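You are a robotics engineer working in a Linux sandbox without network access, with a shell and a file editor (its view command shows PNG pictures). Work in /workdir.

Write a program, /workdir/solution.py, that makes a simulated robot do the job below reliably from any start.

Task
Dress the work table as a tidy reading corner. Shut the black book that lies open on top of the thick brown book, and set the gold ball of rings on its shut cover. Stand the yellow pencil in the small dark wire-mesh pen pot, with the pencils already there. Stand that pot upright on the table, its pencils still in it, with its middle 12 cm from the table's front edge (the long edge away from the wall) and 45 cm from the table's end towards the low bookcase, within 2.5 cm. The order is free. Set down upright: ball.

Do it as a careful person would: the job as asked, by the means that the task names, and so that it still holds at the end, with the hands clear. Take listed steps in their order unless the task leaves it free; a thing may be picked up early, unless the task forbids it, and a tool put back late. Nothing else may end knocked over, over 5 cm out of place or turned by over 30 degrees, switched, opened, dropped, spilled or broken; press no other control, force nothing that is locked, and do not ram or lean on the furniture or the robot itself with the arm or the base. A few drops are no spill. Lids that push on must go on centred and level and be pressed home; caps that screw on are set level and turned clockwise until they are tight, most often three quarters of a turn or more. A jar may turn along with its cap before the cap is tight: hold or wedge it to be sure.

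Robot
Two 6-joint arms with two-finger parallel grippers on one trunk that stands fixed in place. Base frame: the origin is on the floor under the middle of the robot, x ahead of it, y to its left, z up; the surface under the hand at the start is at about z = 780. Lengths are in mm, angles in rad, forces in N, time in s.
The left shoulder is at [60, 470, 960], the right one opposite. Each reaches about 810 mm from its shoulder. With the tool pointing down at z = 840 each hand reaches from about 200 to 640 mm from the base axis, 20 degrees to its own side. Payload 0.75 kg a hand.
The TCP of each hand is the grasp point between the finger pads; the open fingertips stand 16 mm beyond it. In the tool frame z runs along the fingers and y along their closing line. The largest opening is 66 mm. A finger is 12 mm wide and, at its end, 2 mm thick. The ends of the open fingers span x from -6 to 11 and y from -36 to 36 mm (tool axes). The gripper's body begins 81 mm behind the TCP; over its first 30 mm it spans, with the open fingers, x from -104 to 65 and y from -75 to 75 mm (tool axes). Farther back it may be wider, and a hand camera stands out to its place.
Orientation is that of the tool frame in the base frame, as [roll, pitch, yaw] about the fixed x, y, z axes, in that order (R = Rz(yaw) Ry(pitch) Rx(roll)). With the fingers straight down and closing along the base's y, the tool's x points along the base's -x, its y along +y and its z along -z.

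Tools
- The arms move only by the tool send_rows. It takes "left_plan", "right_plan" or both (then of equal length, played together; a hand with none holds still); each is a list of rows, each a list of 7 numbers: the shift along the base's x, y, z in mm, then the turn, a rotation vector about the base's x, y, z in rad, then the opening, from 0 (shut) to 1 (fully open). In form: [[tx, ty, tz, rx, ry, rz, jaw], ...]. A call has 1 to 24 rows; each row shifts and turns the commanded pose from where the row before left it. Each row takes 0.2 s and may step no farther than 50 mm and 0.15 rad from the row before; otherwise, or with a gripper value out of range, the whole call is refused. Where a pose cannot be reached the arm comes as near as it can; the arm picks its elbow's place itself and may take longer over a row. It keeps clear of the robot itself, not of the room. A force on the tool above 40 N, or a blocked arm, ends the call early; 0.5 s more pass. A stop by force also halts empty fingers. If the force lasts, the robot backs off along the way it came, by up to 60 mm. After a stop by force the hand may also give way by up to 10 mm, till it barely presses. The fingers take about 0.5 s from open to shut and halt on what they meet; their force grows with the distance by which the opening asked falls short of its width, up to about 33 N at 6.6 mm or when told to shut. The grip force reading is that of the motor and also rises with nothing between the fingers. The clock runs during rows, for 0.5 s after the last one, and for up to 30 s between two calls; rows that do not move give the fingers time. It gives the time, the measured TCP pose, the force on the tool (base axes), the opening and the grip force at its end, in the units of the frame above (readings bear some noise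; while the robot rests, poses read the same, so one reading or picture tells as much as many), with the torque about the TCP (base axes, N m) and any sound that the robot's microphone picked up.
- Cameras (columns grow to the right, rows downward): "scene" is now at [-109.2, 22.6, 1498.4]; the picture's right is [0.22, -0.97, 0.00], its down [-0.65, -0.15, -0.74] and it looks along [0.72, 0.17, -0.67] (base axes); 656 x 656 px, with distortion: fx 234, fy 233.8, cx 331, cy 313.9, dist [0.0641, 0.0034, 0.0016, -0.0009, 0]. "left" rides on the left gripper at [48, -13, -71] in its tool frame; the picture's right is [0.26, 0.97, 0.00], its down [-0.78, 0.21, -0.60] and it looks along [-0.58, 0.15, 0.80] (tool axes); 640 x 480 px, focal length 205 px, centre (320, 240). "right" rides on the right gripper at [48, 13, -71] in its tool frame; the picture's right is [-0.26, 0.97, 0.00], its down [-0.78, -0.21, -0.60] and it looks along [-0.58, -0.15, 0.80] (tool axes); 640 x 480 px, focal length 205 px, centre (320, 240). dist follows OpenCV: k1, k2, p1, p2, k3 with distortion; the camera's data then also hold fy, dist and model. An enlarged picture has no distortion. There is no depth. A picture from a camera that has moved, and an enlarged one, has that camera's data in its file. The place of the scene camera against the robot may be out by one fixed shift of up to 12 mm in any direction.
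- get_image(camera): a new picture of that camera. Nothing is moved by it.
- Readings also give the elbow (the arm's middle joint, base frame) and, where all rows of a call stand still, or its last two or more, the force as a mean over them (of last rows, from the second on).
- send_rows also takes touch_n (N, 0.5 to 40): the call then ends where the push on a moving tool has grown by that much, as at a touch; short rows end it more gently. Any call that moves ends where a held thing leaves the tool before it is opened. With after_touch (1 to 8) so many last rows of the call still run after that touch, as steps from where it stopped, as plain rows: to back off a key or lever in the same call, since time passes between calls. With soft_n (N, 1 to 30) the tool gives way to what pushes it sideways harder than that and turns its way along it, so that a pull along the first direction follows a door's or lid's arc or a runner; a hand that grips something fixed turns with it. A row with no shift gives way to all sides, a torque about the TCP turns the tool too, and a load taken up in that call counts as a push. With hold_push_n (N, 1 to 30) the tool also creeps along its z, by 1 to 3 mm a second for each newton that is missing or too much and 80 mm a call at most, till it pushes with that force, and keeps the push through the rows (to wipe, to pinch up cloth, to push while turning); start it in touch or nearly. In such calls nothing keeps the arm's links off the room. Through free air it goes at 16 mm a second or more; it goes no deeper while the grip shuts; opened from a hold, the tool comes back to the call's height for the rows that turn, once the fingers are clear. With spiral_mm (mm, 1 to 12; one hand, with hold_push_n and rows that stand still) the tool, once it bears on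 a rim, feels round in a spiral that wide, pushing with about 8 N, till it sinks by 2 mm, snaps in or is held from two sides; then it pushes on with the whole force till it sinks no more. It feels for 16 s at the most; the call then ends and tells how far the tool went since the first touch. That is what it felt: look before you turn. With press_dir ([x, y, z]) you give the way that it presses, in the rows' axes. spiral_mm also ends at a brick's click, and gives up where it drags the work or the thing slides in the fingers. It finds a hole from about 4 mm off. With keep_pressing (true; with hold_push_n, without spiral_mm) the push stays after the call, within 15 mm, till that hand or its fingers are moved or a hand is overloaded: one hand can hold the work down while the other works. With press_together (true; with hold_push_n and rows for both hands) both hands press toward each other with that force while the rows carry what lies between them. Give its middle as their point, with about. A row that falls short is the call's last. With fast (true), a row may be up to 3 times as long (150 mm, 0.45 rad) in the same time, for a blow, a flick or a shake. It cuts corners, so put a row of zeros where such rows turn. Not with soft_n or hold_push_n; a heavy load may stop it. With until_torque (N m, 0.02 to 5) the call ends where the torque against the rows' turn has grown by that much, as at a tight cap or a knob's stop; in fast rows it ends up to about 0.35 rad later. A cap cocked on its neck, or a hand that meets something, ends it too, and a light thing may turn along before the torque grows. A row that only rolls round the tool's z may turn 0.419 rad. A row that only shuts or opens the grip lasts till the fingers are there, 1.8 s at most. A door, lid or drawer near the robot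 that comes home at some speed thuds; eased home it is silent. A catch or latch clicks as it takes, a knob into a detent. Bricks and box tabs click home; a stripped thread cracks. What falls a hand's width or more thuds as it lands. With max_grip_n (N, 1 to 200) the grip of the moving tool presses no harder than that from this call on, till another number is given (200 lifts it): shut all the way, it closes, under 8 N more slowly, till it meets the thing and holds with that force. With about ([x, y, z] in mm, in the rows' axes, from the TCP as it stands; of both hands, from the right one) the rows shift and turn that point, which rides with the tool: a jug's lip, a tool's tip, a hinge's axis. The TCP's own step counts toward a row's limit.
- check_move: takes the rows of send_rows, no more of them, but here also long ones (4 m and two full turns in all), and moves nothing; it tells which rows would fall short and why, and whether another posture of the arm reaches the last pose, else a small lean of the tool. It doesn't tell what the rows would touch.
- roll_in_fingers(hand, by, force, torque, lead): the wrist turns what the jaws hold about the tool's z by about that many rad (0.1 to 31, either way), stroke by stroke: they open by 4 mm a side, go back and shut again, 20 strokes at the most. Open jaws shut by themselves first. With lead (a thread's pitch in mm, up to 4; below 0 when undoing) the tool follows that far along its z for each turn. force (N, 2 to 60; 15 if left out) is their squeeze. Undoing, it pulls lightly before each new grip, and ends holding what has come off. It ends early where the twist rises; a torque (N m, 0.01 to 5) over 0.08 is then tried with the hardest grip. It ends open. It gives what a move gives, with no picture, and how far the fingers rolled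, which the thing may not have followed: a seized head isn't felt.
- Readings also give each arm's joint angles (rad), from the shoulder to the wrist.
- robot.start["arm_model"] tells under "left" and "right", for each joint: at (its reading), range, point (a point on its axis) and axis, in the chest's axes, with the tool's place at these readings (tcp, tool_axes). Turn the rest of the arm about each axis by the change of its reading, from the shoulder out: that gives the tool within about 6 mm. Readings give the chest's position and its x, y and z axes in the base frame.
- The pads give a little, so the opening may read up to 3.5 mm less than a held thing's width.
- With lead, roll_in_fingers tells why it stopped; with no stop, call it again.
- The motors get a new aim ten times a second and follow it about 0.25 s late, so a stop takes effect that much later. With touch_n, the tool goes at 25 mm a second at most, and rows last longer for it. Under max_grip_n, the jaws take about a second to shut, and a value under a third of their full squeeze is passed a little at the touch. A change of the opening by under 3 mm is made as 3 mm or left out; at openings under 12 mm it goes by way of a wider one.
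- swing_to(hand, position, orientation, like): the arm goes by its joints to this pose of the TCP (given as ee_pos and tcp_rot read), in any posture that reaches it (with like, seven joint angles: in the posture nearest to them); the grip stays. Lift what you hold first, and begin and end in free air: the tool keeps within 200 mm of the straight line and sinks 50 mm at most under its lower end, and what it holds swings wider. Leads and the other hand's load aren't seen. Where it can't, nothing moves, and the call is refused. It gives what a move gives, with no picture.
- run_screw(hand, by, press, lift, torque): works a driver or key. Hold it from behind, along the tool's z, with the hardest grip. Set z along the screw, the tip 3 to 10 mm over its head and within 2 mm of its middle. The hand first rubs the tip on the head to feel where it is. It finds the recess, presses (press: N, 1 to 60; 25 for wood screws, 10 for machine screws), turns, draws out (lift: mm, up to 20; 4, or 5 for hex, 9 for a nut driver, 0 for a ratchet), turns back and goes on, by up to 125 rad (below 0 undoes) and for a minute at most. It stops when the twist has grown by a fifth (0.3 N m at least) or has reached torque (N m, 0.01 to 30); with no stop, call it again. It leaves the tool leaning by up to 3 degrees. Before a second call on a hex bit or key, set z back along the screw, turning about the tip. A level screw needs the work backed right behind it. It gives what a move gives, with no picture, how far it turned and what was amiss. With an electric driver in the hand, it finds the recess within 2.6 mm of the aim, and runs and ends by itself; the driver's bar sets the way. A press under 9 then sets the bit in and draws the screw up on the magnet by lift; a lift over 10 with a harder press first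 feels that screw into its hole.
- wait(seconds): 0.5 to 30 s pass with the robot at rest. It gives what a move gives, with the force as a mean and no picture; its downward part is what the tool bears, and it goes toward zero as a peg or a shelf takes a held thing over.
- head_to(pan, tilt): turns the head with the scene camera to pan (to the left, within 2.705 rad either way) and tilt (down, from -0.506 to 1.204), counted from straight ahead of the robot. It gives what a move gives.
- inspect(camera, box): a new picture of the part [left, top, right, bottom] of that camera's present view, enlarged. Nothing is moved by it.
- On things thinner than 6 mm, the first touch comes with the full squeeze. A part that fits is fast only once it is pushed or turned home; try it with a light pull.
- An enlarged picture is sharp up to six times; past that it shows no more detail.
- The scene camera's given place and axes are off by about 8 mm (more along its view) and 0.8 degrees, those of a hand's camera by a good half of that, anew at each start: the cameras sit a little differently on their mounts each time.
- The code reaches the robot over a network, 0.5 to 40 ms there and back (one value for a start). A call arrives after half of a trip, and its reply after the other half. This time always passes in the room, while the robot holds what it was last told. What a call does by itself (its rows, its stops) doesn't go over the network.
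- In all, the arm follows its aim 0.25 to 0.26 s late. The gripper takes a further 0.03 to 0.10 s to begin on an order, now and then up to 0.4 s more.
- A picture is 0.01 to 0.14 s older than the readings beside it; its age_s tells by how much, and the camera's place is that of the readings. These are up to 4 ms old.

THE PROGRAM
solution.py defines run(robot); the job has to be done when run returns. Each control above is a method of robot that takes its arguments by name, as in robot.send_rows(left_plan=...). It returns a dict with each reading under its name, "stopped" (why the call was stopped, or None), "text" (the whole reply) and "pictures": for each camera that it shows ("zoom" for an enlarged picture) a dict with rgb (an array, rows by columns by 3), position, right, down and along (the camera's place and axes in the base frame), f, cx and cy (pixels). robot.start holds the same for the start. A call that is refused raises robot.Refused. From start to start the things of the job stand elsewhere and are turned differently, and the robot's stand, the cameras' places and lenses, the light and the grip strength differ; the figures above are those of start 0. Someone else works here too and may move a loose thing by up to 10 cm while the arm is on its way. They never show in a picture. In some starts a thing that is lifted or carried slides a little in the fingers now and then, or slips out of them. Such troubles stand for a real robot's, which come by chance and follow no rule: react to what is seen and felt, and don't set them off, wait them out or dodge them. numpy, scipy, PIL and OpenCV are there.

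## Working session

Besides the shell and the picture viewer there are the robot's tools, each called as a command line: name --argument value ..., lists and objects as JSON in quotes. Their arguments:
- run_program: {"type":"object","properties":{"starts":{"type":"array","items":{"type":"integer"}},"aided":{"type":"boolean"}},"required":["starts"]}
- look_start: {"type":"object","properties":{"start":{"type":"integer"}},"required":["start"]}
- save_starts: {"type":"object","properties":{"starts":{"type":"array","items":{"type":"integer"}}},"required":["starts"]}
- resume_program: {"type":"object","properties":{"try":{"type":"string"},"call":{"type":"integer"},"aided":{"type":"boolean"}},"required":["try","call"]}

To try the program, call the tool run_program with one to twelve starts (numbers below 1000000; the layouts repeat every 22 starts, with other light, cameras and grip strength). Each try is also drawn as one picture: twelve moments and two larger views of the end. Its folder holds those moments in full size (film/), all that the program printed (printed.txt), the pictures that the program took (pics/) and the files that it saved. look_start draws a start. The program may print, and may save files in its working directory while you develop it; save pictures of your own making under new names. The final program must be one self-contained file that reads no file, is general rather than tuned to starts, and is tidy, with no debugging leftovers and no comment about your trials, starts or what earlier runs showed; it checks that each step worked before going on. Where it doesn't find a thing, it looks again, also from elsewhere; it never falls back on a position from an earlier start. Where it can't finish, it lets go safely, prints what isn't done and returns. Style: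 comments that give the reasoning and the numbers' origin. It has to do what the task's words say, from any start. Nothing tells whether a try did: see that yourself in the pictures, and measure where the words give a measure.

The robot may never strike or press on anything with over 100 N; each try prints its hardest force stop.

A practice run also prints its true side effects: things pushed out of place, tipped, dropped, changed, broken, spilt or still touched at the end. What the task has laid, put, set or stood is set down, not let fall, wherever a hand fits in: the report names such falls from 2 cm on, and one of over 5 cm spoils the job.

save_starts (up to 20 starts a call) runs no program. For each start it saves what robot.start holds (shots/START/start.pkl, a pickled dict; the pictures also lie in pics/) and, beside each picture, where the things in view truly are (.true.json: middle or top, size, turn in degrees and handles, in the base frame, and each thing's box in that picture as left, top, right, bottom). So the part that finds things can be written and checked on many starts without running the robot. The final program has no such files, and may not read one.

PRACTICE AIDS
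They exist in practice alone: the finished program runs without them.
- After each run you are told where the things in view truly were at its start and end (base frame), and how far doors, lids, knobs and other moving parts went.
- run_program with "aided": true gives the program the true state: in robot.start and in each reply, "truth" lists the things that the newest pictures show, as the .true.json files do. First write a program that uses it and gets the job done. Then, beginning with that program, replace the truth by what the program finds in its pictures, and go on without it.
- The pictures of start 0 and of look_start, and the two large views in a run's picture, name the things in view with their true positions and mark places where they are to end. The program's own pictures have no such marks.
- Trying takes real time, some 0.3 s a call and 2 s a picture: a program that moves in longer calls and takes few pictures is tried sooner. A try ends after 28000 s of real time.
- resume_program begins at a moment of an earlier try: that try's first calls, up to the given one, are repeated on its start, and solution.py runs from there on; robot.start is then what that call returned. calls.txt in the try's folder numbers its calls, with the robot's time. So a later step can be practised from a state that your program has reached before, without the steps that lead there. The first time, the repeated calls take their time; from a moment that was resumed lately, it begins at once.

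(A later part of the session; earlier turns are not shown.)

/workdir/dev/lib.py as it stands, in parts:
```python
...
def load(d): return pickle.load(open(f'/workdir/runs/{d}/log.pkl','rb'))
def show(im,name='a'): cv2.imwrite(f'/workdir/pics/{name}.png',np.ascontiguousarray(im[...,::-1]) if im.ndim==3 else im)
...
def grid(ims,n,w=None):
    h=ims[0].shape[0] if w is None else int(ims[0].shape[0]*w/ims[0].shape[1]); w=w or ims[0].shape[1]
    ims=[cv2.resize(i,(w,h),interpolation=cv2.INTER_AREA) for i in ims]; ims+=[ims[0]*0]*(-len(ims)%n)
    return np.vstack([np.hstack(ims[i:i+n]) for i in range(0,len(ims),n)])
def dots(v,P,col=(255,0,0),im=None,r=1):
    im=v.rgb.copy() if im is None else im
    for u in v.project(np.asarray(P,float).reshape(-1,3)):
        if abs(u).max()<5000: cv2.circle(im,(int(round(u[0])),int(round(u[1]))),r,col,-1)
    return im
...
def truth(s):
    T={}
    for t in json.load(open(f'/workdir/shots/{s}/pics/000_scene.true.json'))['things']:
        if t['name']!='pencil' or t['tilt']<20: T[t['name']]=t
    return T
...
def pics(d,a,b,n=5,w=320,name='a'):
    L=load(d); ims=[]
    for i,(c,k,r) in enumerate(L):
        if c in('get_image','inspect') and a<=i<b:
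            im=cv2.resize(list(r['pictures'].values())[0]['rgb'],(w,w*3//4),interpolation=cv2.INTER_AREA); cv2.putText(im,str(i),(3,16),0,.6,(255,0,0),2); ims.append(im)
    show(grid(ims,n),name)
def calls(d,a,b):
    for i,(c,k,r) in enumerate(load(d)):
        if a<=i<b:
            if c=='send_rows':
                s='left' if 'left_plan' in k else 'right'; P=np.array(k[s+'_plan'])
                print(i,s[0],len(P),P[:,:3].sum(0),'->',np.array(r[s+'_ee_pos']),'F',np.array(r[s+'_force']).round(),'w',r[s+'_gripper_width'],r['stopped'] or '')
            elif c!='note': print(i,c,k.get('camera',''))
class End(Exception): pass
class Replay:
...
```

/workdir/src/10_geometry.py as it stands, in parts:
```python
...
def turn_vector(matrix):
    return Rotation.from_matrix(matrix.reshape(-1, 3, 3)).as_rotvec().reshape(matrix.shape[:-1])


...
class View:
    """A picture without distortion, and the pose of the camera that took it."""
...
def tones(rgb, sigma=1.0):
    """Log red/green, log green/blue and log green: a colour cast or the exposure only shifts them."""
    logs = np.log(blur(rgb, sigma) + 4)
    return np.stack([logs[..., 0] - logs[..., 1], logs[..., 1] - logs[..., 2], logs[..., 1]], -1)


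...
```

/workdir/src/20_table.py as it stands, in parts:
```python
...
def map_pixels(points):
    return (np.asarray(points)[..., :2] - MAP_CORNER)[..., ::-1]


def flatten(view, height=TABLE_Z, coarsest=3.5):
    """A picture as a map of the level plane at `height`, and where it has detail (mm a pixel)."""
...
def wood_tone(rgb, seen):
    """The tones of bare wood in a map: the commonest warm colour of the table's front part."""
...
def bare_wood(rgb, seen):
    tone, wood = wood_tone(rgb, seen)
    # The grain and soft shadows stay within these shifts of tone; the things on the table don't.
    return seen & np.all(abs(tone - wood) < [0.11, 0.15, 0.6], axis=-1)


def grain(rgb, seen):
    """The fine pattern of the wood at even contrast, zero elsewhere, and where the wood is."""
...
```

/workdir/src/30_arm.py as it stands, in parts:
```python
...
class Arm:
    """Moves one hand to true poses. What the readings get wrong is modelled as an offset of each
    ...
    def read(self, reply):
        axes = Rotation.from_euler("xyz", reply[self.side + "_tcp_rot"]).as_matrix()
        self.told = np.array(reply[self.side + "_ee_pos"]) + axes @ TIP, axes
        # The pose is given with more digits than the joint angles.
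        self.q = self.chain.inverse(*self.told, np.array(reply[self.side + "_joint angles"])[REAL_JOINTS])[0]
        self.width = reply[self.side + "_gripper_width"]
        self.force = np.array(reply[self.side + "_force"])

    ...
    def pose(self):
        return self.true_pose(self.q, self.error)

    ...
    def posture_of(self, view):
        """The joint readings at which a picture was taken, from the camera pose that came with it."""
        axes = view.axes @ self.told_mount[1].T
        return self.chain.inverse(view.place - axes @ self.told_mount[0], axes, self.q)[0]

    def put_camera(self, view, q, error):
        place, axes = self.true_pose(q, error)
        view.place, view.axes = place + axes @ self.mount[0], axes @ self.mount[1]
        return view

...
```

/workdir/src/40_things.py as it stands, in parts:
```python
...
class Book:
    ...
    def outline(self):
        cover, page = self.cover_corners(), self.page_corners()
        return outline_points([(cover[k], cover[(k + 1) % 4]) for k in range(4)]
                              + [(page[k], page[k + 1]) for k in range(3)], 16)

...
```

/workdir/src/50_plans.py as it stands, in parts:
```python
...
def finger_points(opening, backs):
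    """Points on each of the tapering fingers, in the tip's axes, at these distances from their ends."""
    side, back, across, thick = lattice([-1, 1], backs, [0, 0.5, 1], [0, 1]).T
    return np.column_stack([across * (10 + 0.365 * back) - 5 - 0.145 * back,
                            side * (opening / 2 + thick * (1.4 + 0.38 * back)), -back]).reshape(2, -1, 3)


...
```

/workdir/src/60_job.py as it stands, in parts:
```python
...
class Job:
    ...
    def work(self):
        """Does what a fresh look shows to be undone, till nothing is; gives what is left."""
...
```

```bash
cd /workdir && ls runs/014_start5 runs/014_start5/film; cat > dev/q.py <<'E'
exec(open('/workdir/dev/lib.py').read())
calls('014_start5',78,106)
pics('014_start5',76,106,4,480)
T=truth(5)
for k,t in T.items(): print(k,{a:b for a,b in t.items() if a in('centre','yaw','tilt','now','pivot','size')})
E
python dev/q.py
```

```text
runs/014_start5:
calls.txt
dev.txt
film
film.png
log.pkl
pics
printed.txt
solution.py

runs/014_start5/film:
00_0s.png
01_22s.png
02_55s.png
03_76s.png
04_102s.png
05_134s.png
06_198s.png
07_248s.png
08_316s.png
09_397s.png
10_555s.png
11_621s.png
78 inspect scene
79 r 3 [0. 0. 0.] -> [ 282.9 -500.8 1108.5] F [4. 1. 1.] w 51.8 
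80 r 15 [ 114.7  248.4 -107.4] -> [ 393.5 -257.1 1001.1] F [-14.  -4.  -1.] w 51.8 
81 r 2 [0. 0. 0.] -> [ 393.8 -256.7 1001. ] F [-14.  -3.   1.] w 51.8 
82 get_image right
83 r 10 [ -37.6    1.9 -144.1] -> [ 359.3 -252.7  860.4] F [ 3. -0.  5.] w 51.8 
84 r 2 [0. 0. 0.] -> [ 359.1 -252.7  859.9] F [ 3. -1.  5.] w 51.8 
85 get_image right
86 inspect scene
87 r 4 [-16.8  20.9 -17.3] -> [ 342.9 -232.4  843.1] F [ 4. -1.  5.] w 51.8 
88 r 7 [-24.6  28.5 -22.3] -> [ 318.5 -203.2  820.2] F [4. 1. 6.] w 51.8 
89 r 3 [0. 0. 0.] -> [ 318.2 -203.2  819.9] F [3. 0. 5.] w 40.0 
90 r 24 [50.8  2.3 44.2] -> [ 360.6 -200.6  849.7] F [-1.  0. -9.] w 40.0 
91 r 24 [ 58.1  -6.8 -16.6] -> [ 422.2 -204.9  850.8] F [-12.  -2.   9.] w 39.2 
92 r 2 [0. 0. 0.] -> [ 422.5 -204.9  850.8] F [-10.  -2.   9.] w 39.2 
93 get_image right
94 r 24 [  5.   14.4 -80.4] -> [ 436.5 -193.1  851.4] F [-1.  0. -3.] w 36.0 stopped in row 12 (right hand): the force on the tool passed its limit at 40 N (the readings are from after the stop); the commanded pose is now the measured one
95 r 3 [0. 0. 0.] -> [ 436.8 -193.   851.9] F [-2. -0.  2.] w 39.6 
96 r 7 [ 14.4 -31.4  29. ] -> [ 446.9 -225.2  866.3] F [ -2.   1. -10.] w 40.3 
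97 r 5 [14.1  6.4 77.8] -> [ 465.2 -218.7  942.7] F [ -1.   2. -10.] w 40.3 
98 r 24 [-114.2 -173.4   73.8] -> [ 355.2 -389.9 1027.7] F [ 6.  2. -5.] w 40.3 
99 r 5 [-44.7 -72.1  36.1] -> [ 312.5 -462.8 1066.8] F [ 7.  1. -3.] w 40.3 
100 inspect scene
101 inspect scene
102 inspect scene
103 inspect scene
104 inspect scene
105 inspect scene
pencil {'centre': [537.0, 259.0, 786.0], 'size': [172.0, 8.0, 8.0], 'yaw': 55.0, 'tilt': 7}
pen pot {'centre': [530.0, 100.0, 829.0], 'size': [80.0, 80.0, 98.0], 'yaw': -90.0, 'tilt': 0}
cover of marsh and meadowsweet {'centre': [348.0, -101.0, 852.0], 'pivot': [415.0, -101.0, 839.0], 'now': 169.5}
ring ball ornament {'centre': [277.0, -237.0, 829.0], 'size': [90.0, 63.0, 97.0], 'yaw': 129.0, 'tilt': 17}
book {'centre': [479.0, -101.0, 825.0], 'size': [221.0, 144.0, 9.0], 'yaw': -90.0, 'tilt': 0}
work table top {'size': [1384.0, 816.0], 'yaw': -90.0}
middle swivel ring {'centre': [277.0, -237.0, 829.0], 'pivot': [277.0, -237.0, 829.0], 'now': 0.0}
inner swivel ring {'centre': [277.0, -237.0, 829.0], 'pivot': [277.0, -237.0, 829.0], 'now': 0.4}
outer swivel ring {'centre': [277.0, -237.0, 829.0], 'pivot': [277.0, -237.0, 829.0], 'now': 0.4}
pages of marsh and meadowsweet {'centre': [477.0, -101.0, 833.0], 'pivot': [407.0, -101.0, 829.0], 'now': -0.0}
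cover of the far side of the moor {'centre': [474.0, -100.0, 819.0], 'pivot': [400.0, -100.0, 820.0], 'now': -0.0}
pages of the far side of the moor {'centre': [468.0, -100.0, 809.0], 'pivot': [392.0, -100.0, 800.0], 'now': -0.0}
loan card {'centre': [530.0, -310.0, 781.0], 'size': [127.0, 76.0, 2.0], 'yaw': -96.0, 'tilt': 0}
```

View /workdir/pics/a.png

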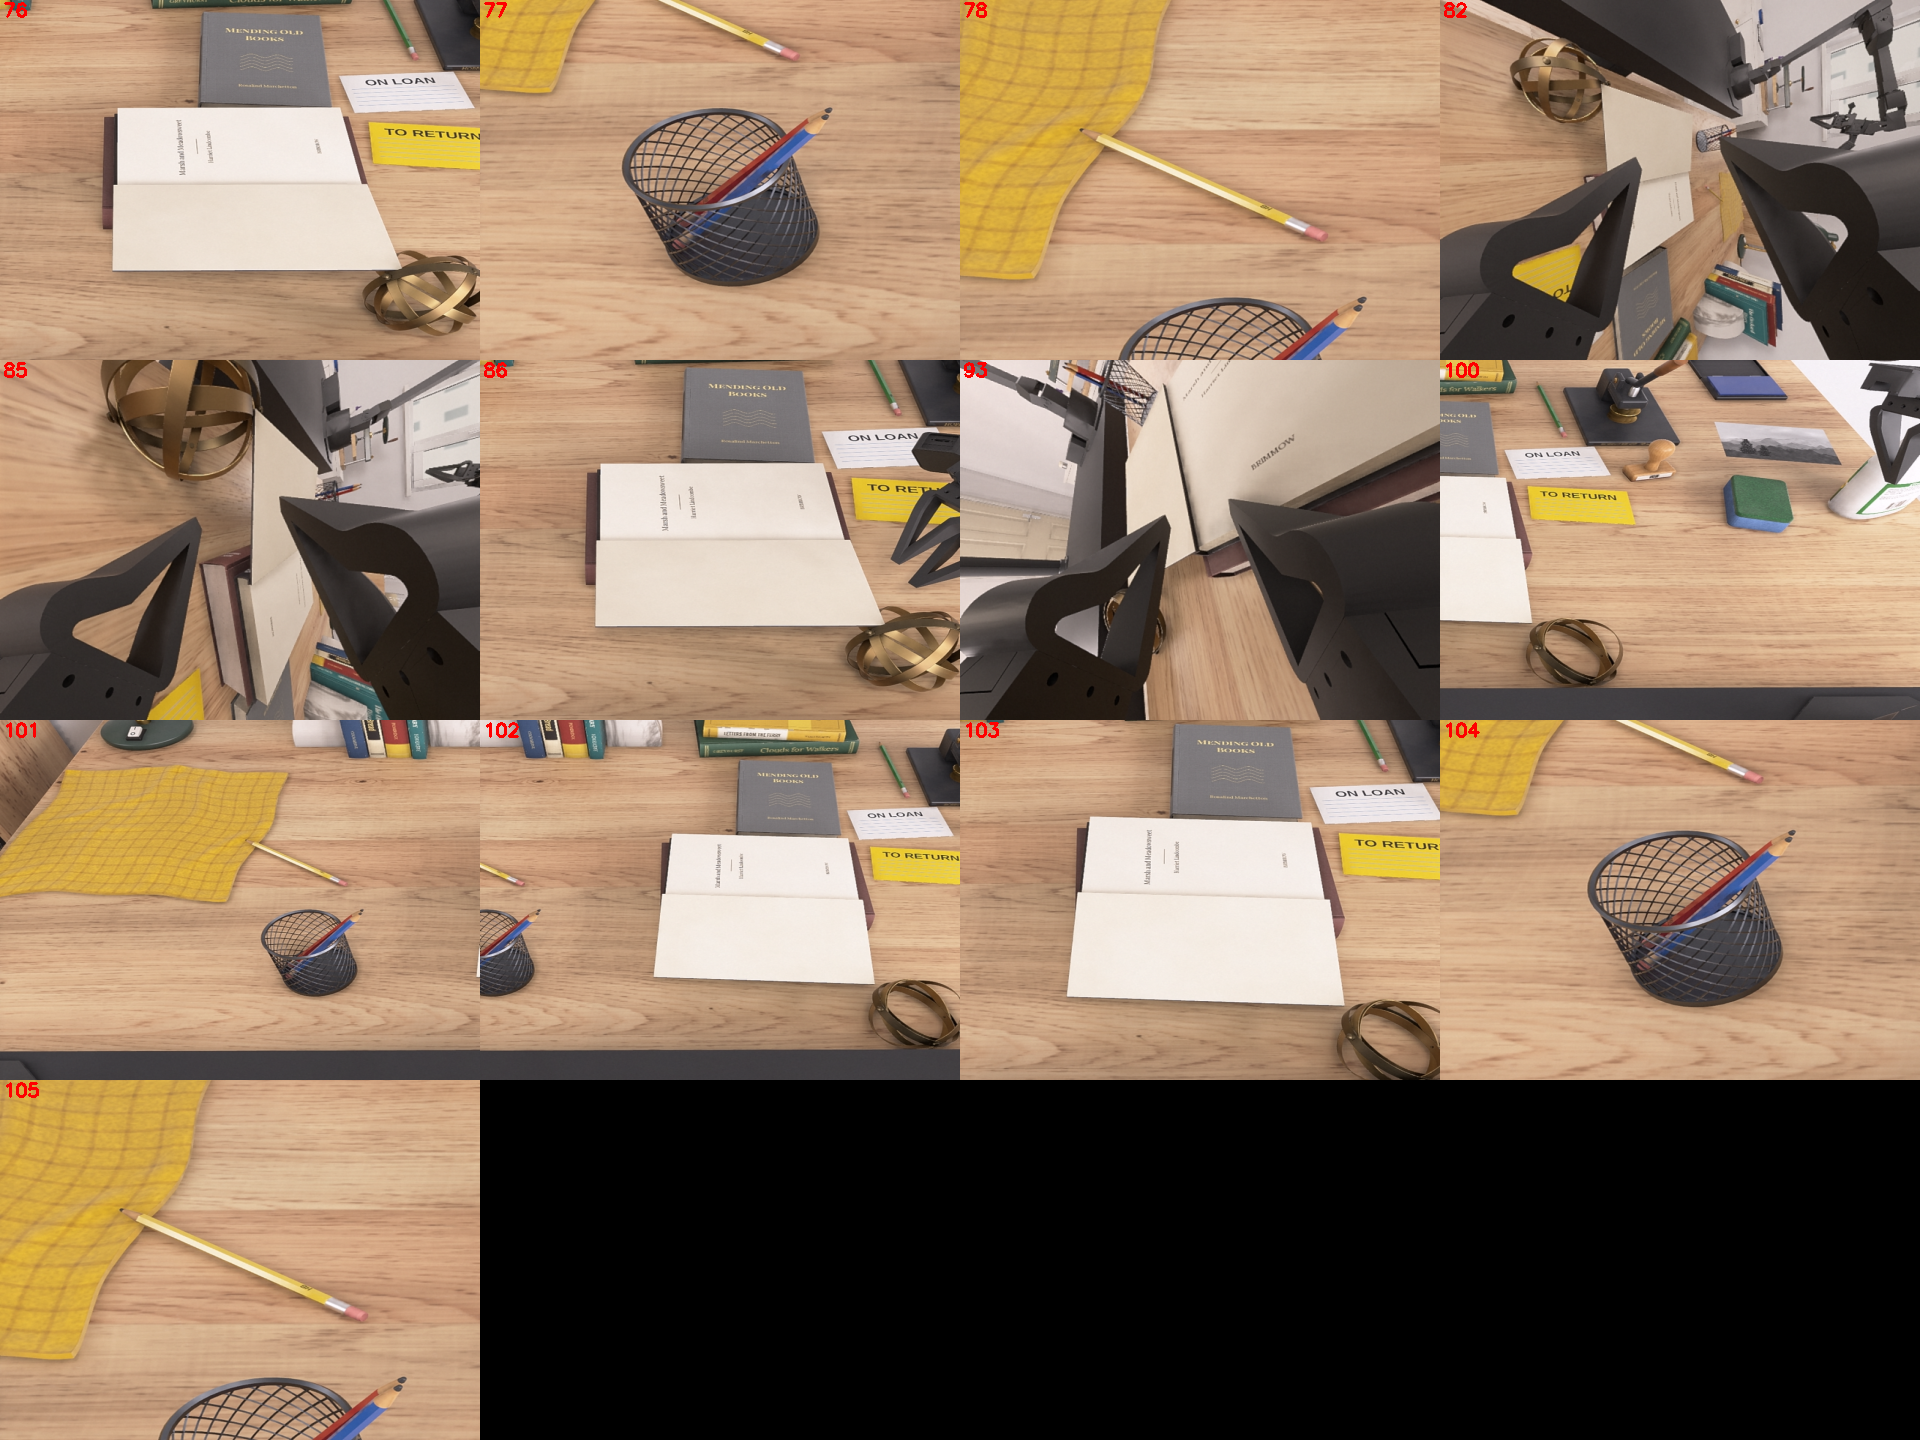

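```bash
cd /workdir && cat > dev/q.py <<'E'
exec(open('/workdir/dev/lib.py').read())
r=Replay('014_start5'); j=Job(r)
import types
orig=Arm.sight
S={}
def sight(a,t):
    e=a.error.copy(); p=a.pose
    try: out=orig(a,t); print(r.i,a.side,'ok',len(out[1]),a.pose[0],a.pose[0]-p[0],np.degrees(turn_vector(a.pose[1]@p[1].T)), 'dq',abs(a.q-a.q_sighted).max())
    except Failed as f: print(r.i,a.side,'fail',p[0],abs(a.q-a.q_sighted).max()); raise
    finally:
        v=View(r.L[r.i][2]['pictures'][a.side]); a.put_camera(v,a.posture_of(v),a.error); S[r.i]=(v,a.pose,a.width,j.__dict__.get('book'),j.__dict__.get('table'))
        if r.i>=93: raise End()
    return out
Arm.sight=sight
try: j.work()
except End: pass
ims=[]
for i in (82,85,93):
    v,p,w,b,t=S[i]
    im=dots(v,b.outline()[0],r=2)
    im=dots(v,p[0]+finger_points(w,[0,10,20]).reshape(-1,3)@p[1].T,(0,255,0),im,2)
    ims.append(im)
    f,seen=flatten(v); ims.append(cv2.resize((f*seen[...,None])[:480,300:940],(640,480)))
show(grid(ims,2))
E
python dev/q.py; cat runs/014_start5/printed.txt | head -30
```

```text
19 left ok 388 [ 402.8  207.2 1064.8] [11.3  7.6  5.9] [ 0.9 -0.5  3.6] dq 0.0025210161625253136
23 left ok 422 [ 297.2  504.9 1105.5] [7.3 4.6 1.8] [ 0.6 -0.2 -0.5] dq 0.0013330746436948093
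32 right ok 412 [ 401.6 -303.9 1067.5] [12.4 -1.7  6.6] [-0.6  1.8 -0.3] dq 0.0010574434104177442
36 right ok 361 [ 292.2 -499.3 1100.4] [ 0.5 -0.2 -1.3] [-0.6 -0.1 -0. ] dq 0.001883614693060122
39 left ok 400 [ 299.6  498.3 1096.4] [ 2.4 -6.6 -9.1] [-0.4  0.3  0.1] dq 0.001591597481897189
50 left ok 387 [548.8 144.3 973.2] [2.7 3.3 6.9] [-1.6  0.6  0.1] dq 0.004151212211709304
53 left ok 425 [541.7 143.2 909.3] [-0.9  0.5  0.3] [-0.  -0.1 -0.4] dq 0.0040220707839573044
63 left ok 402 [341.3 239.3 883.8] [ 1.4  2.6 -0.8] [-0.1 -0.1 -0.5] dq 0.005072838114601241
82 right ok 48 [ 409.1 -255.7 1029.4] [13.  -8.1 27.2] [-0.4 -2.4  1.7] dq 0.0034540579256437387
85 right fail [ 391.7 -243.9  887.1] 0.3198604889780741
93 right ok 28 [ 450.8 -215.6  928.2] [ -9.8 -31.3  40.9] [-1.8 -5.   4.9] dq 0.00913413604497948
Trying to shut the black book: the right arm was stopped: stopped in row 12 (right hand): the force on the tool passed its limit at 40 N (the readings are from after the stop); the commanded pose is now the measured one.
Trying to shut the black book: the right arm was stopped: stopped in row 2 (right hand): the force on the tool passed its limit at 40 N (the readings are from after the stop); the commanded pose is now the measured one.
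Trying to set the ball on the book: the book isn't shut.
Trying to set the ball on the book: the book isn't shut.
Trying to shut the black book: the open book's outline can't be made out.
Trying to shut the black book: the cover is no longer where it was.
Trying to set the ball on the book: the book isn't shut.
Trying to set the ball on the book: the book isn't shut.
Trying to shut the black book: the open book's outline can't be made out.
Trying to shut the black book: the right arm was stopped: stopped in row 2 (right hand): the force on the tool passed its limit at 40 N (the readings are from after the stop); the commanded pose is now the measured one.
Trying to stand the yellow pencil in the pot: no arm has a clear way to the pencil.
Trying to stand the yellow pencil in the pot: no arm has a clear way to the pencil.
Trying to stand the yellow pencil in the pot: no arm has a clear way to the pencil.
Trying to stand the yellow pencil in the pot: no arm has a clear way to the pencil.
Trying to stand the yellow pencil in the pot: no arm has a clear way to the pencil.
Trying to set the ball on the book: the book isn't shut.
Trying to set the ball on the book: the book isn't shut.
Not done: shut the black book; stand the yellow pencil in the pot; set the ball on the book.
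```

View /workdir/pics/a.png

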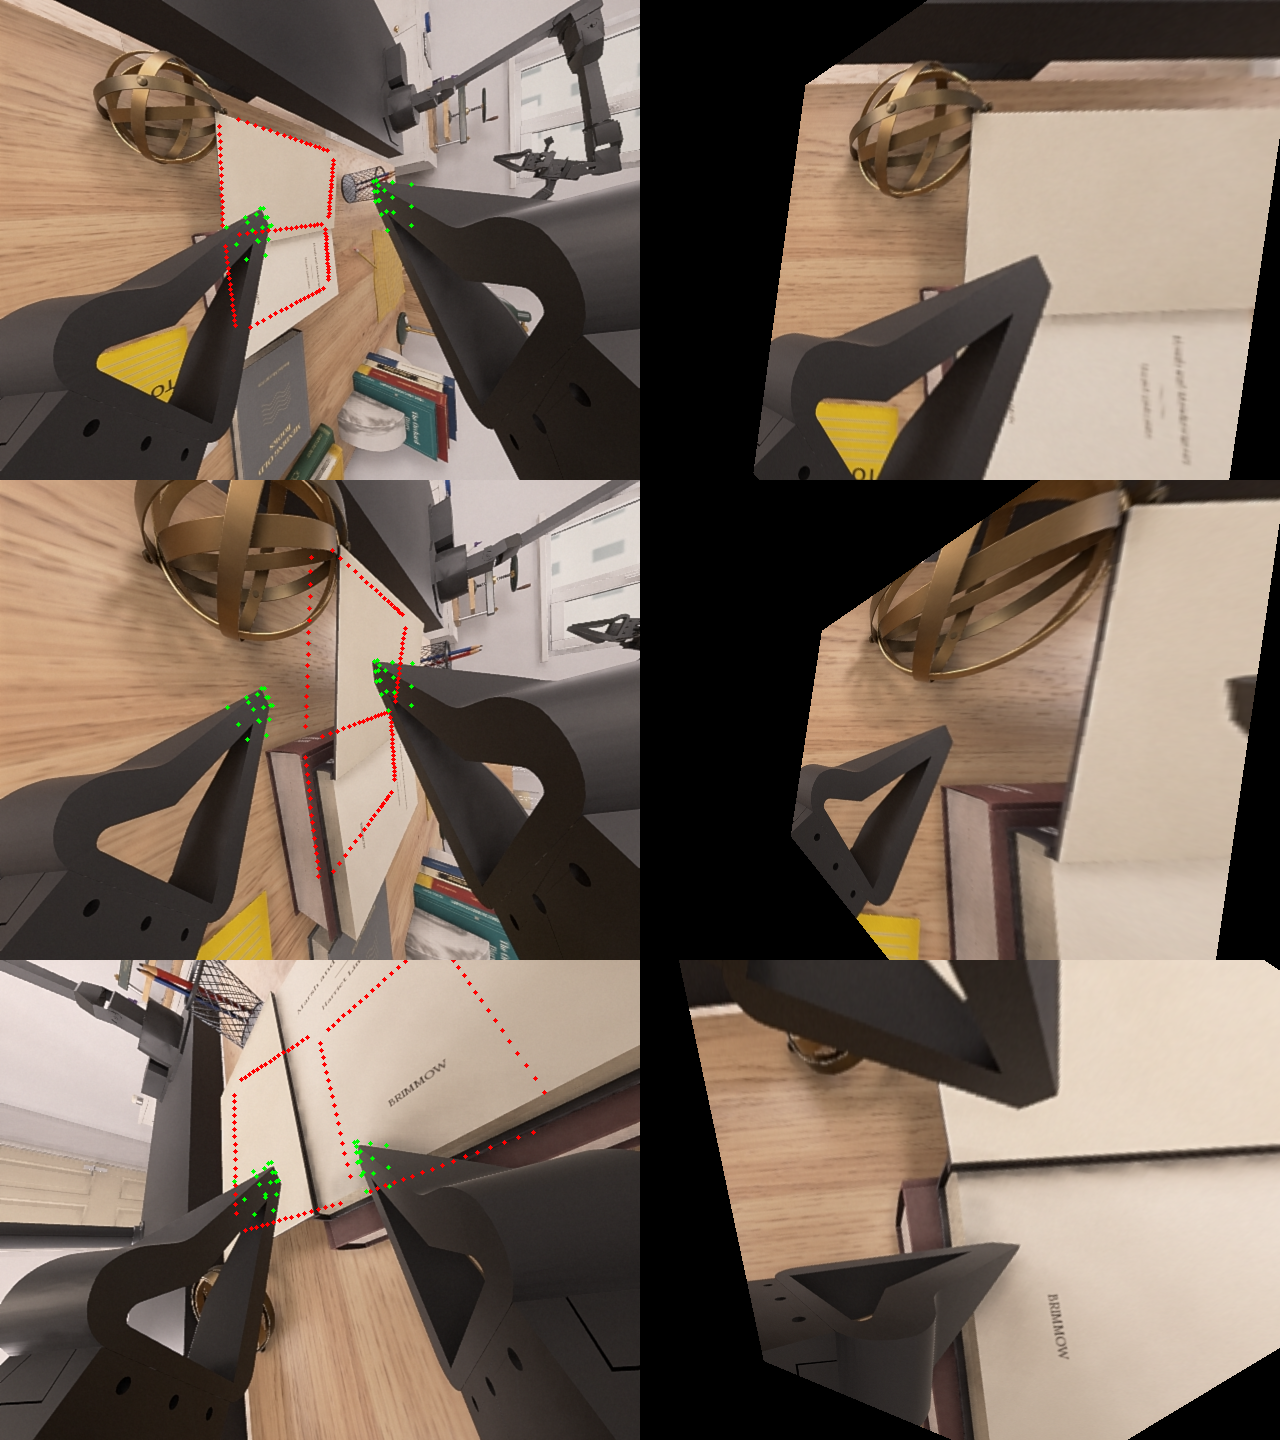

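```bash
cd /workdir && cat > dev/q.py <<'E'
exec(open('/workdir/dev/lib.py').read())
r=Replay('014_start5'); j=Job(r)
orig=Arm.sight
S={}
def sight(a,t):
    e=a.error.copy(); p=a.pose; out=None
    try: out=orig(a,t)
    finally:
        v=View(r.L[r.i][2]['pictures'][a.side]); a.put_camera(v,a.posture_of(v),e); S[r.i]=(v,out,t)
        f,seen=flatten(v); tone,w=wood_tone(f,seen); print(r.i,a.side,w.round(2).tolist(),bare_wood(f,seen).sum())
        if r.i>=93: raise End()
    return out
Arm.sight=sight
try: j.work()
except End: pass
ims=[]
for i in (82,85,93):
    v,out,t=S[i]
    f,seen=flatten(v); g,w=grain(f,seen)
    f=f*seen[...,None]
    if out:
        for u in map_pixels(out[2]): cv2.circle(f,(int(u[0]),int(u[1])),2,(0,0,255),-1)
    G=lambda g:np.repeat(np.clip(128+50*g,0,255).astype(np.uint8)[...,None],3,2)
    ims+=[x[:480,200:840] for x in (f,G(g),G(t.grain))]
show(grid(ims,3))
E
python dev/q.py
```

```text
19 left [0.15000000596046448, 0.20999999344348907, 5.25] 246646
23 left [0.10000000149011612, 0.20999999344348907, 5.440000057220459] 234925
32 right [0.2199999988079071, 0.23999999463558197, 5.090000152587891] 249066
36 right [0.23000000417232513, 0.25999999046325684, 4.96999979019165] 271704
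39 left [0.11999999731779099, 0.20999999344348907, 5.210000038146973] 230489
50 left [0.15000000596046448, 0.1899999976158142, 5.099999904632568] 186358
53 left [0.15000000596046448, 0.1899999976158142, 5.090000152587891] 143412
63 left [0.14000000059604645, 0.20000000298023224, 5.199999809265137] 106461
82 right [0.10000000149011612, 0.10999999940395355, 5.21999979019165] 132176
85 right [0.14000000059604645, 0.10999999940395355, 5.03000020980835] 166488
93 right [0.09000000357627869, 0.09000000357627869, 5.28000020980835] 157643
```

View /workdir/pics/a.png

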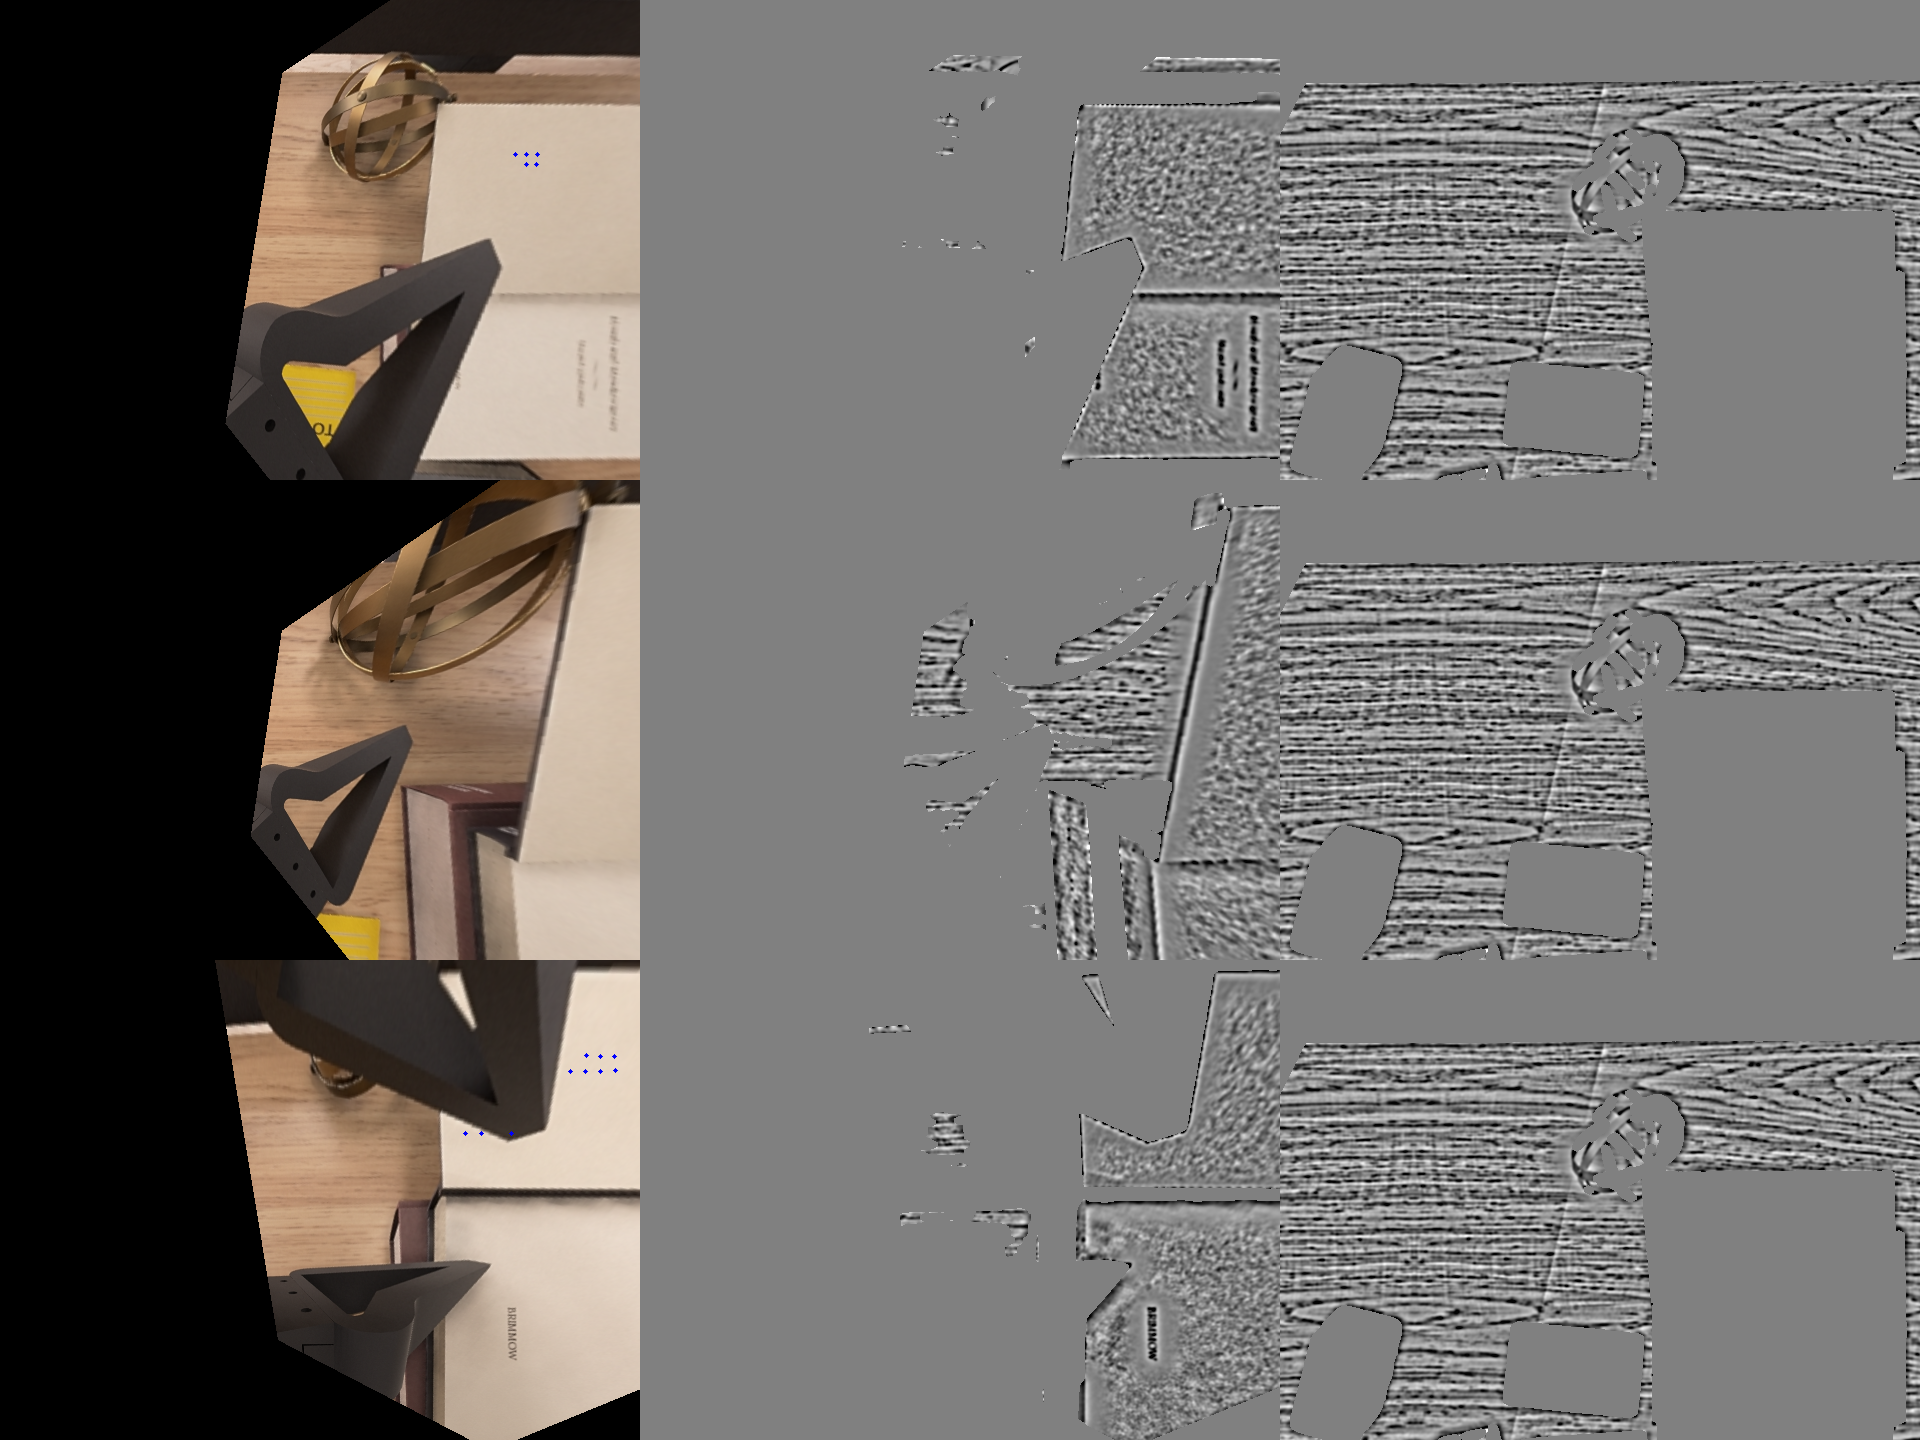

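```bash
cd /workdir && ls runs; cat > dev/q.py <<'E'
exec(open('/workdir/dev/lib.py').read())
np.set_printoptions(precision=2)
from scipy.ndimage import gaussian_filter, maximum_filter
for d in ['014_start19','014_start3','013_start12']:
    L=load(d)
    print(d)
    for i,(c,k,r) in enumerate(L[:135]):
        if c in('get_image','inspect'):
            rgb=list(r['pictures'].values())[0]['rgb']; t=tones(rgb,1.5)[::3,::3].reshape(-1,3); t=t[t[:,2]>4.3]
            H,a,b=np.histogram2d(t[:,0],t[:,1],[np.arange(-.2,.6,.01),np.arange(-.2,.6,.01)]); H=gaussian_filter(H,1.5)
            pk=np.argwhere((H==maximum_filter(H,7))&(H>0.12*H.max())); pk=sorted(pk,key=lambda p:-H[tuple(p)])[:3]
            out=[]
            for p in pk:
                c0=np.array([a[p[0]],b[p[1]]])+.005; m=(abs(t[:,:2]-c0)<.03).all(1); out.append(f'{c0[0]:.2f},{c0[1]:.2f},{np.median(t[m,2]):.2f}({m.mean():.2f})')
            if k['camera']!='scene' or i<50 or i>75 and i<90: print(i,c[0],k['camera'][0],' '.join(out))
E
python dev/q.py
```

```text
003_start10
004_start10
005_start10
005_start19
005_start3
006_start14
007_start19
007_start2
008_start0
008_start2
008_start3
009_start0
010_start12
010_start16
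010_start19
010_start2
010_start3
010_start5
011_start0
012_start0
013_start12
013_start2
013_start3
014_start14
014_start19
014_start3
014_start5
014_start19
3 g s 0.01,-0.04,5.40(0.58) 0.19,0.20,5.03(0.10)
8 i s 0.18,0.19,5.14(0.44) -0.00,-0.03,5.43(0.12) 0.02,0.02,5.47(0.09)
9 i s 0.18,0.20,5.16(0.48)
10 i s 0.19,0.20,5.10(0.47) 0.02,0.02,5.48(0.18)
13 i l 0.17,0.20,5.10(0.61)
15 i l 0.17,0.20,5.00(0.62)
19 g l 0.16,0.20,5.16(0.25) -0.00,-0.02,5.40(0.22) 0.10,0.09,4.99(0.06)
23 g l 0.01,-0.02,5.14(0.33) 0.10,0.08,5.03(0.12) 0.12,0.18,5.25(0.13)
26 i r 0.10,0.17,5.06(0.49) -0.06,-0.01,5.38(0.16)
28 i r 0.10,0.17,5.11(0.47) -0.06,-0.01,5.43(0.13) -0.07,-0.06,4.79(0.10)
32 g r -0.07,-0.05,5.41(0.24) 0.11,0.17,5.08(0.25) -0.05,0.01,5.44(0.15)
36 g r -0.07,-0.06,5.07(0.38) 0.01,0.03,5.16(0.19) 0.10,0.17,5.09(0.14)
37 i s 0.19,0.20,5.10(0.44) 0.02,0.02,5.48(0.29)
39 g l 0.01,-0.03,4.79(0.41) 0.10,0.08,5.08(0.11) 0.12,0.18,5.30(0.12)
42 g l 0.01,-0.02,5.23(0.33) 0.10,0.08,5.01(0.16) 0.14,0.19,5.17(0.10)
45 i s 0.18,0.19,5.14(0.44) -0.00,-0.03,5.42(0.13) 0.02,0.03,5.47(0.08)
46 i s 0.18,0.20,5.16(0.49)
47 i s 0.19,0.20,5.10(0.46) 0.02,0.02,5.48(0.18)
48 i s 0.19,0.20,5.10(0.46) 0.02,0.02,5.48(0.27)
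49 i s 0.19,0.20,5.11(0.53) 0.02,0.02,5.48(0.06)
56 g l 0.17,0.19,5.03(0.36) -0.00,0.01,5.44(0.15) -0.01,-0.04,4.75(0.14)
59 g l 0.16,0.19,5.09(0.35) -0.00,-0.00,5.45(0.13)
60 i l 0.21,0.21,4.95(0.37) -0.00,0.01,5.52(0.08)
71 g l 0.16,0.19,5.13(0.40) -0.00,-0.05,4.59(0.13) -0.00,-0.00,5.47(0.11)
82 i s 0.18,0.19,5.14(0.44) -0.00,-0.03,5.42(0.13) 0.02,0.03,5.47(0.08)
83 i s 0.18,0.20,5.14(0.49)
84 i s 0.19,0.20,5.10(0.46) 0.02,0.02,5.48(0.18)
85 i s 0.19,0.20,5.10(0.46) 0.02,0.02,5.48(0.27)
86 i s 0.18,0.19,5.14(0.63)
87 i s 0.18,0.19,5.14(0.47)
91 g l -0.00,-0.04,5.26(0.32) 0.18,0.20,4.82(0.31) 0.03,0.04,5.31(0.11)
94 g l 0.18,0.20,4.79(0.37) -0.00,-0.03,5.28(0.29) 0.02,0.03,5.29(0.12)
106 g l 0.07,0.09,5.08(0.28) 0.03,0.04,5.21(0.26) -0.00,-0.03,5.35(0.20)
124 g l 0.01,-0.03,5.22(0.35) 0.17,0.20,5.15(0.22) 0.11,0.09,5.20(0.06)
127 g l 0.21,0.21,5.10(0.24) 0.14,0.19,5.22(0.23) -0.00,-0.03,4.97(0.24)
128 i l 0.21,0.21,5.00(0.46) -0.00,-0.05,4.58(0.06)
014_start3
3 g s 0.04,-0.02,5.36(0.63) 0.22,0.22,5.01(0.12)
8 i s 0.19,0.21,5.19(0.40) 0.03,-0.01,5.45(0.10)
9 i s 0.20,0.22,5.16(0.48)
10 i s 0.21,0.22,5.12(0.46) 0.03,0.02,5.48(0.10)
13 i l 0.12,0.19,5.05(0.42)
15 i l 0.12,0.19,5.03(0.40)
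19 g l 0.13,0.19,5.04(0.33) -0.05,-0.04,5.32(0.23)
23 g l -0.04,-0.04,5.04(0.40) 0.07,0.18,5.21(0.17) 0.05,0.07,5.01(0.11)
26 i r 0.24,0.25,5.27(0.28) 0.13,0.05,4.49(0.19) 0.01,0.05,5.55(0.14)
28 i r 0.24,0.25,5.27(0.31) 0.01,0.04,5.55(0.14) 0.09,0.01,4.51(0.10)
32 g r 0.01,0.01,5.55(0.19) 0.10,0.02,4.49(0.23) 0.26,0.25,5.25(0.25)
36 g r 0.10,0.02,4.49(0.37) 0.26,0.25,5.18(0.17) 0.01,0.01,5.55(0.09)
37 i s 0.22,0.22,5.08(0.32) 0.03,0.02,5.48(0.17)
39 g l -0.05,-0.04,5.13(0.37) 0.07,0.18,5.19(0.18) 0.05,0.07,5.00(0.11)
40 i s 0.19,0.21,5.19(0.41) 0.03,0.01,5.48(0.11)
41 i s 0.20,0.22,5.17(0.48)
42 i s 0.21,0.22,5.12(0.47) 0.03,0.02,5.48(0.10)
43 i s 0.22,0.22,5.08(0.31) 0.03,0.02,5.48(0.17)
44 i s 0.22,0.22,5.09(0.47) 0.03,0.02,5.48(0.06)
45 i s 0.20,0.22,5.16(0.45)
51 g l -0.05,0.02,5.48(0.18) 0.10,0.18,5.19(0.22) -0.05,-0.05,4.76(0.14)
54 g l -0.05,0.02,5.49(0.21) 0.10,0.18,5.19(0.29) 0.02,0.02,4.42(0.04)
55 i l 0.10,0.17,5.14(0.33) -0.03,0.03,5.44(0.12)
66 g l 0.10,0.18,5.16(0.39) -0.05,-0.06,4.61(0.15) 0.03,0.10,5.32(0.06)
77 i s 0.19,0.21,5.19(0.40) 0.03,0.01,5.48(0.11)
78 i s 0.20,0.22,5.15(0.47)
79 i s 0.21,0.22,5.11(0.47) 0.03,0.02,5.48(0.10)
80 i s 0.22,0.22,5.08(0.33) 0.03,0.02,5.48(0.17)
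81 i s 0.20,0.21,5.16(0.66)
82 i s 0.20,0.22,5.17(0.45)
87 g r 0.08,0.02,5.36(0.44) 0.06,0.10,5.50(0.08) 0.26,0.26,5.19(0.08)
90 g r 0.08,0.02,5.37(0.45) 0.12,0.11,5.34(0.11) 0.26,0.25,5.18(0.08)
98 g r 0.10,0.03,4.40(0.22) 0.27,0.26,5.16(0.16) 0.01,0.05,5.55(0.03)
113 g l -0.05,-0.04,5.26(0.32) 0.12,0.19,5.09(0.21) 0.02,0.05,5.26(0.06)
116 g l -0.05,-0.05,4.98(0.23) 0.07,0.17,5.25(0.23) 0.14,0.20,5.14(0.20)
117 i l 0.16,0.20,5.12(0.43) -0.05,-0.06,4.63(0.08)
127 g l -0.05,-0.05,4.93(0.49) 0.10,0.19,5.16(0.13)
131 g l -0.05,-0.06,4.89(0.49) 0.10,0.19,5.10(0.16)
013_start12
3 g s -0.02,-0.03,5.37(0.61) 0.16,0.21,5.03(0.10)
8 i s 0.16,0.20,5.08(0.46) -0.01,0.04,5.46(0.17) -0.03,-0.03,4.81(0.10)
9 i s 0.14,0.20,5.17(0.49)
10 i s 0.16,0.21,5.05(0.51) -0.01,0.04,5.46(0.19)
13 i l 0.21,0.23,5.04(0.35)
15 i l 0.21,0.23,5.05(0.38)
19 g l 0.03,-0.01,5.26(0.28) 0.19,0.22,5.14(0.26) 0.15,0.13,4.79(0.04)
23 g l 0.04,-0.00,4.92(0.39) 0.16,0.21,5.27(0.13) 0.14,0.11,4.97(0.11)
26 i r 0.02,0.04,5.51(0.25) 0.19,0.22,5.15(0.29)
28 i r 0.19,0.22,5.12(0.35) 0.02,0.04,5.50(0.25) 0.01,-0.01,4.80(0.16)
32 g r 0.01,-0.01,5.50(0.31) 0.18,0.21,5.13(0.24) 0.03,0.06,5.50(0.17)
36 g r 0.01,-0.01,5.27(0.31) 0.19,0.22,5.03(0.21) 0.09,0.08,5.21(0.18)
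37 i s 0.16,0.21,5.03(0.49) -0.01,0.04,5.46(0.27) -0.03,-0.03,4.79(0.08)
39 g l 0.04,-0.00,4.99(0.36) 0.16,0.21,5.22(0.13) 0.14,0.11,4.92(0.11)
40 i s 0.16,0.20,5.08(0.46) -0.01,0.04,5.46(0.17) -0.03,-0.03,4.80(0.10)
41 i s 0.16,0.21,5.09(0.55)
42 i s 0.16,0.21,5.05(0.52) -0.01,0.04,5.46(0.19)
43 i s 0.16,0.21,5.03(0.49) -0.01,0.04,5.46(0.28) -0.03,-0.03,4.79(0.08)
44 i s 0.16,0.21,5.10(0.56) -0.02,0.02,5.49(0.05)
45 i s 0.16,0.21,5.08(0.53)
50 g l 0.19,0.22,5.03(0.34) 0.02,-0.00,5.26(0.18)
53 g l 0.19,0.22,5.06(0.38) 0.02,0.01,5.32(0.18)
54 i l 0.18,0.20,5.13(0.42) 0.02,0.02,5.48(0.05)
64 g l 0.20,0.22,5.00(0.43) 0.02,0.02,5.36(0.09) 0.14,0.09,4.77(0.05)
78 i s 0.16,0.20,5.08(0.46) -0.01,0.04,5.46(0.17) -0.03,-0.03,4.80(0.10)
79 i s 0.16,0.21,5.08(0.52)
80 i s 0.16,0.21,5.04(0.49) -0.01,0.04,5.46(0.20) -0.03,-0.03,4.79(0.05)
81 i s 0.16,0.21,5.03(0.49) -0.01,0.04,5.46(0.28) -0.03,-0.03,4.79(0.08)
82 i s 0.15,0.20,5.07(0.72)
83 i s 0.15,0.20,5.10(0.46)
88 g l 0.03,-0.02,5.31(0.36) 0.21,0.23,4.84(0.30) 0.05,0.06,5.36(0.11)
91 g l 0.02,-0.02,5.30(0.30) 0.21,0.23,4.81(0.33) 0.05,0.06,5.36(0.13)
101 g l 0.04,-0.02,5.10(0.46) 0.07,0.07,5.01(0.15) 0.20,0.22,5.03(0.20)
119 g l 0.03,-0.02,5.23(0.33) 0.18,0.22,5.22(0.18) 0.23,0.24,5.12(0.17)
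122 g l 0.03,-0.02,5.34(0.27) 0.23,0.23,5.10(0.19) 0.16,0.21,5.20(0.18)
123 i l 0.24,0.24,4.95(0.34) 0.17,0.20,5.08(0.26) 0.03,-0.01,4.97(0.09)
134 g l 0.03,-0.02,5.01(0.49) 0.18,0.22,5.14(0.15)
```

```bash
cd /workdir && cat > dev/q.py <<'E'
exec(open('/workdir/dev/lib.py').read())
calls('014_start5',127,156)
pics('014_start5',121,167,5,384)
E
python dev/q.py
```

```text
127 l 3 [0. 0. 0.] -> [ 285.8  497.8 1125.2] F [-0. -0. -1.] w 24.5 
128 l 18 [ 227.7 -280.4 -139.5] -> [509.5 220.4 980.8] F [-17.  16.  -4.] w 24.5 
129 l 2 [0. 0. 0.] -> [509.8 219.5 981.6] F [-9. 10.  0.] w 24.5 
130 get_image left
131 l 8 [  -3.1    6.2 -128.1] -> [507.2 222.1 857.7] F [ 2. -2.  5.] w 24.5 
132 l 2 [0. 0. 0.] -> [507.  222.6 856.5] F [-3.  1.  4.] w 24.5 
133 get_image left
134 inspect left
135 l 6 [  3.6  -0.4 -45.8] -> [510.1 222.2 811.5] F [ 0. -2.  6.] w 24.5 
136 l 6 [  2.2  -1.5 -12.5] -> [511.2 223.  798.5] F [-10.   7.   6.] w 24.5 
137 l 2 [ 0.2 -2.6 -1.3] -> [511.4 222.9 798.4] F [-15.  14.   8.] w 24.8 
138 l 1 [0.8 2.1 8.2] -> [512.6 223.3 799. ] F [ 1. -1.  1.] w 24.5 
139 l 3 [0. 0. 0.] -> [512.7 223.5 799.2] F [-8.  7.  2.] w 5.8 
140 l 20 [  0.4  -2.7 202. ] -> [516.2 218.3 982.7] F [ 1.  0. -8.] w 5.8 
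141 l 24 [-143.4   -8.4   27.8] -> [ 375.   208.3 1026.1] F [15. -7.  3.] w 5.8 
142 l 10 [-28.4  -2.3  51.6] -> [ 347.   206.2 1080.7] F [15. -5.  3.] w 5.8 
143 l 2 [0. 0. 0.] -> [ 346.9  206.2 1081. ] F [13. -4.  3.] w 5.8 
144 get_image left
145 inspect scene
146 l 8 [  1.2  -2.9 -65.3] -> [ 345.1  204.8 1025.8] F [ 4. -0.  7.] w 5.8 
147 l 2 [0. 0. 0.] -> [ 345.   204.8 1025.5] F [ 2. -0.  7.] w 5.8 
148 get_image left
149 l 1 [ 5.1 -2.4  4.8] -> [ 346.9  203.8 1024. ] F [-13.   5.  -3.] w 5.8 
150 l 22 [  -6.     2.9 -117.3] -> [345.1 204.7 913.5] F [3. 0. 6.] w 5.8 
151 l 3 [0. 0. 0.] -> [345.  205.3 912.1] F [4. 0. 4.] w 23.8 
152 l 9 [ 7.9 40.2 38. ] -> [347.7 245.3 937.8] F [ -3.  -1. -10.] w 23.8 
153 l 5 [-1.2 -0.3 81.5] -> [ 349.9  245.2 1017.8] F [-2. -1. -9.] w 23.8 
154 l 22 [-65.8 251.   94.5] -> [ 289.4  493.6 1118.3] F [ -0.  -2. -10.] w 23.8 
155 inspect scene
```

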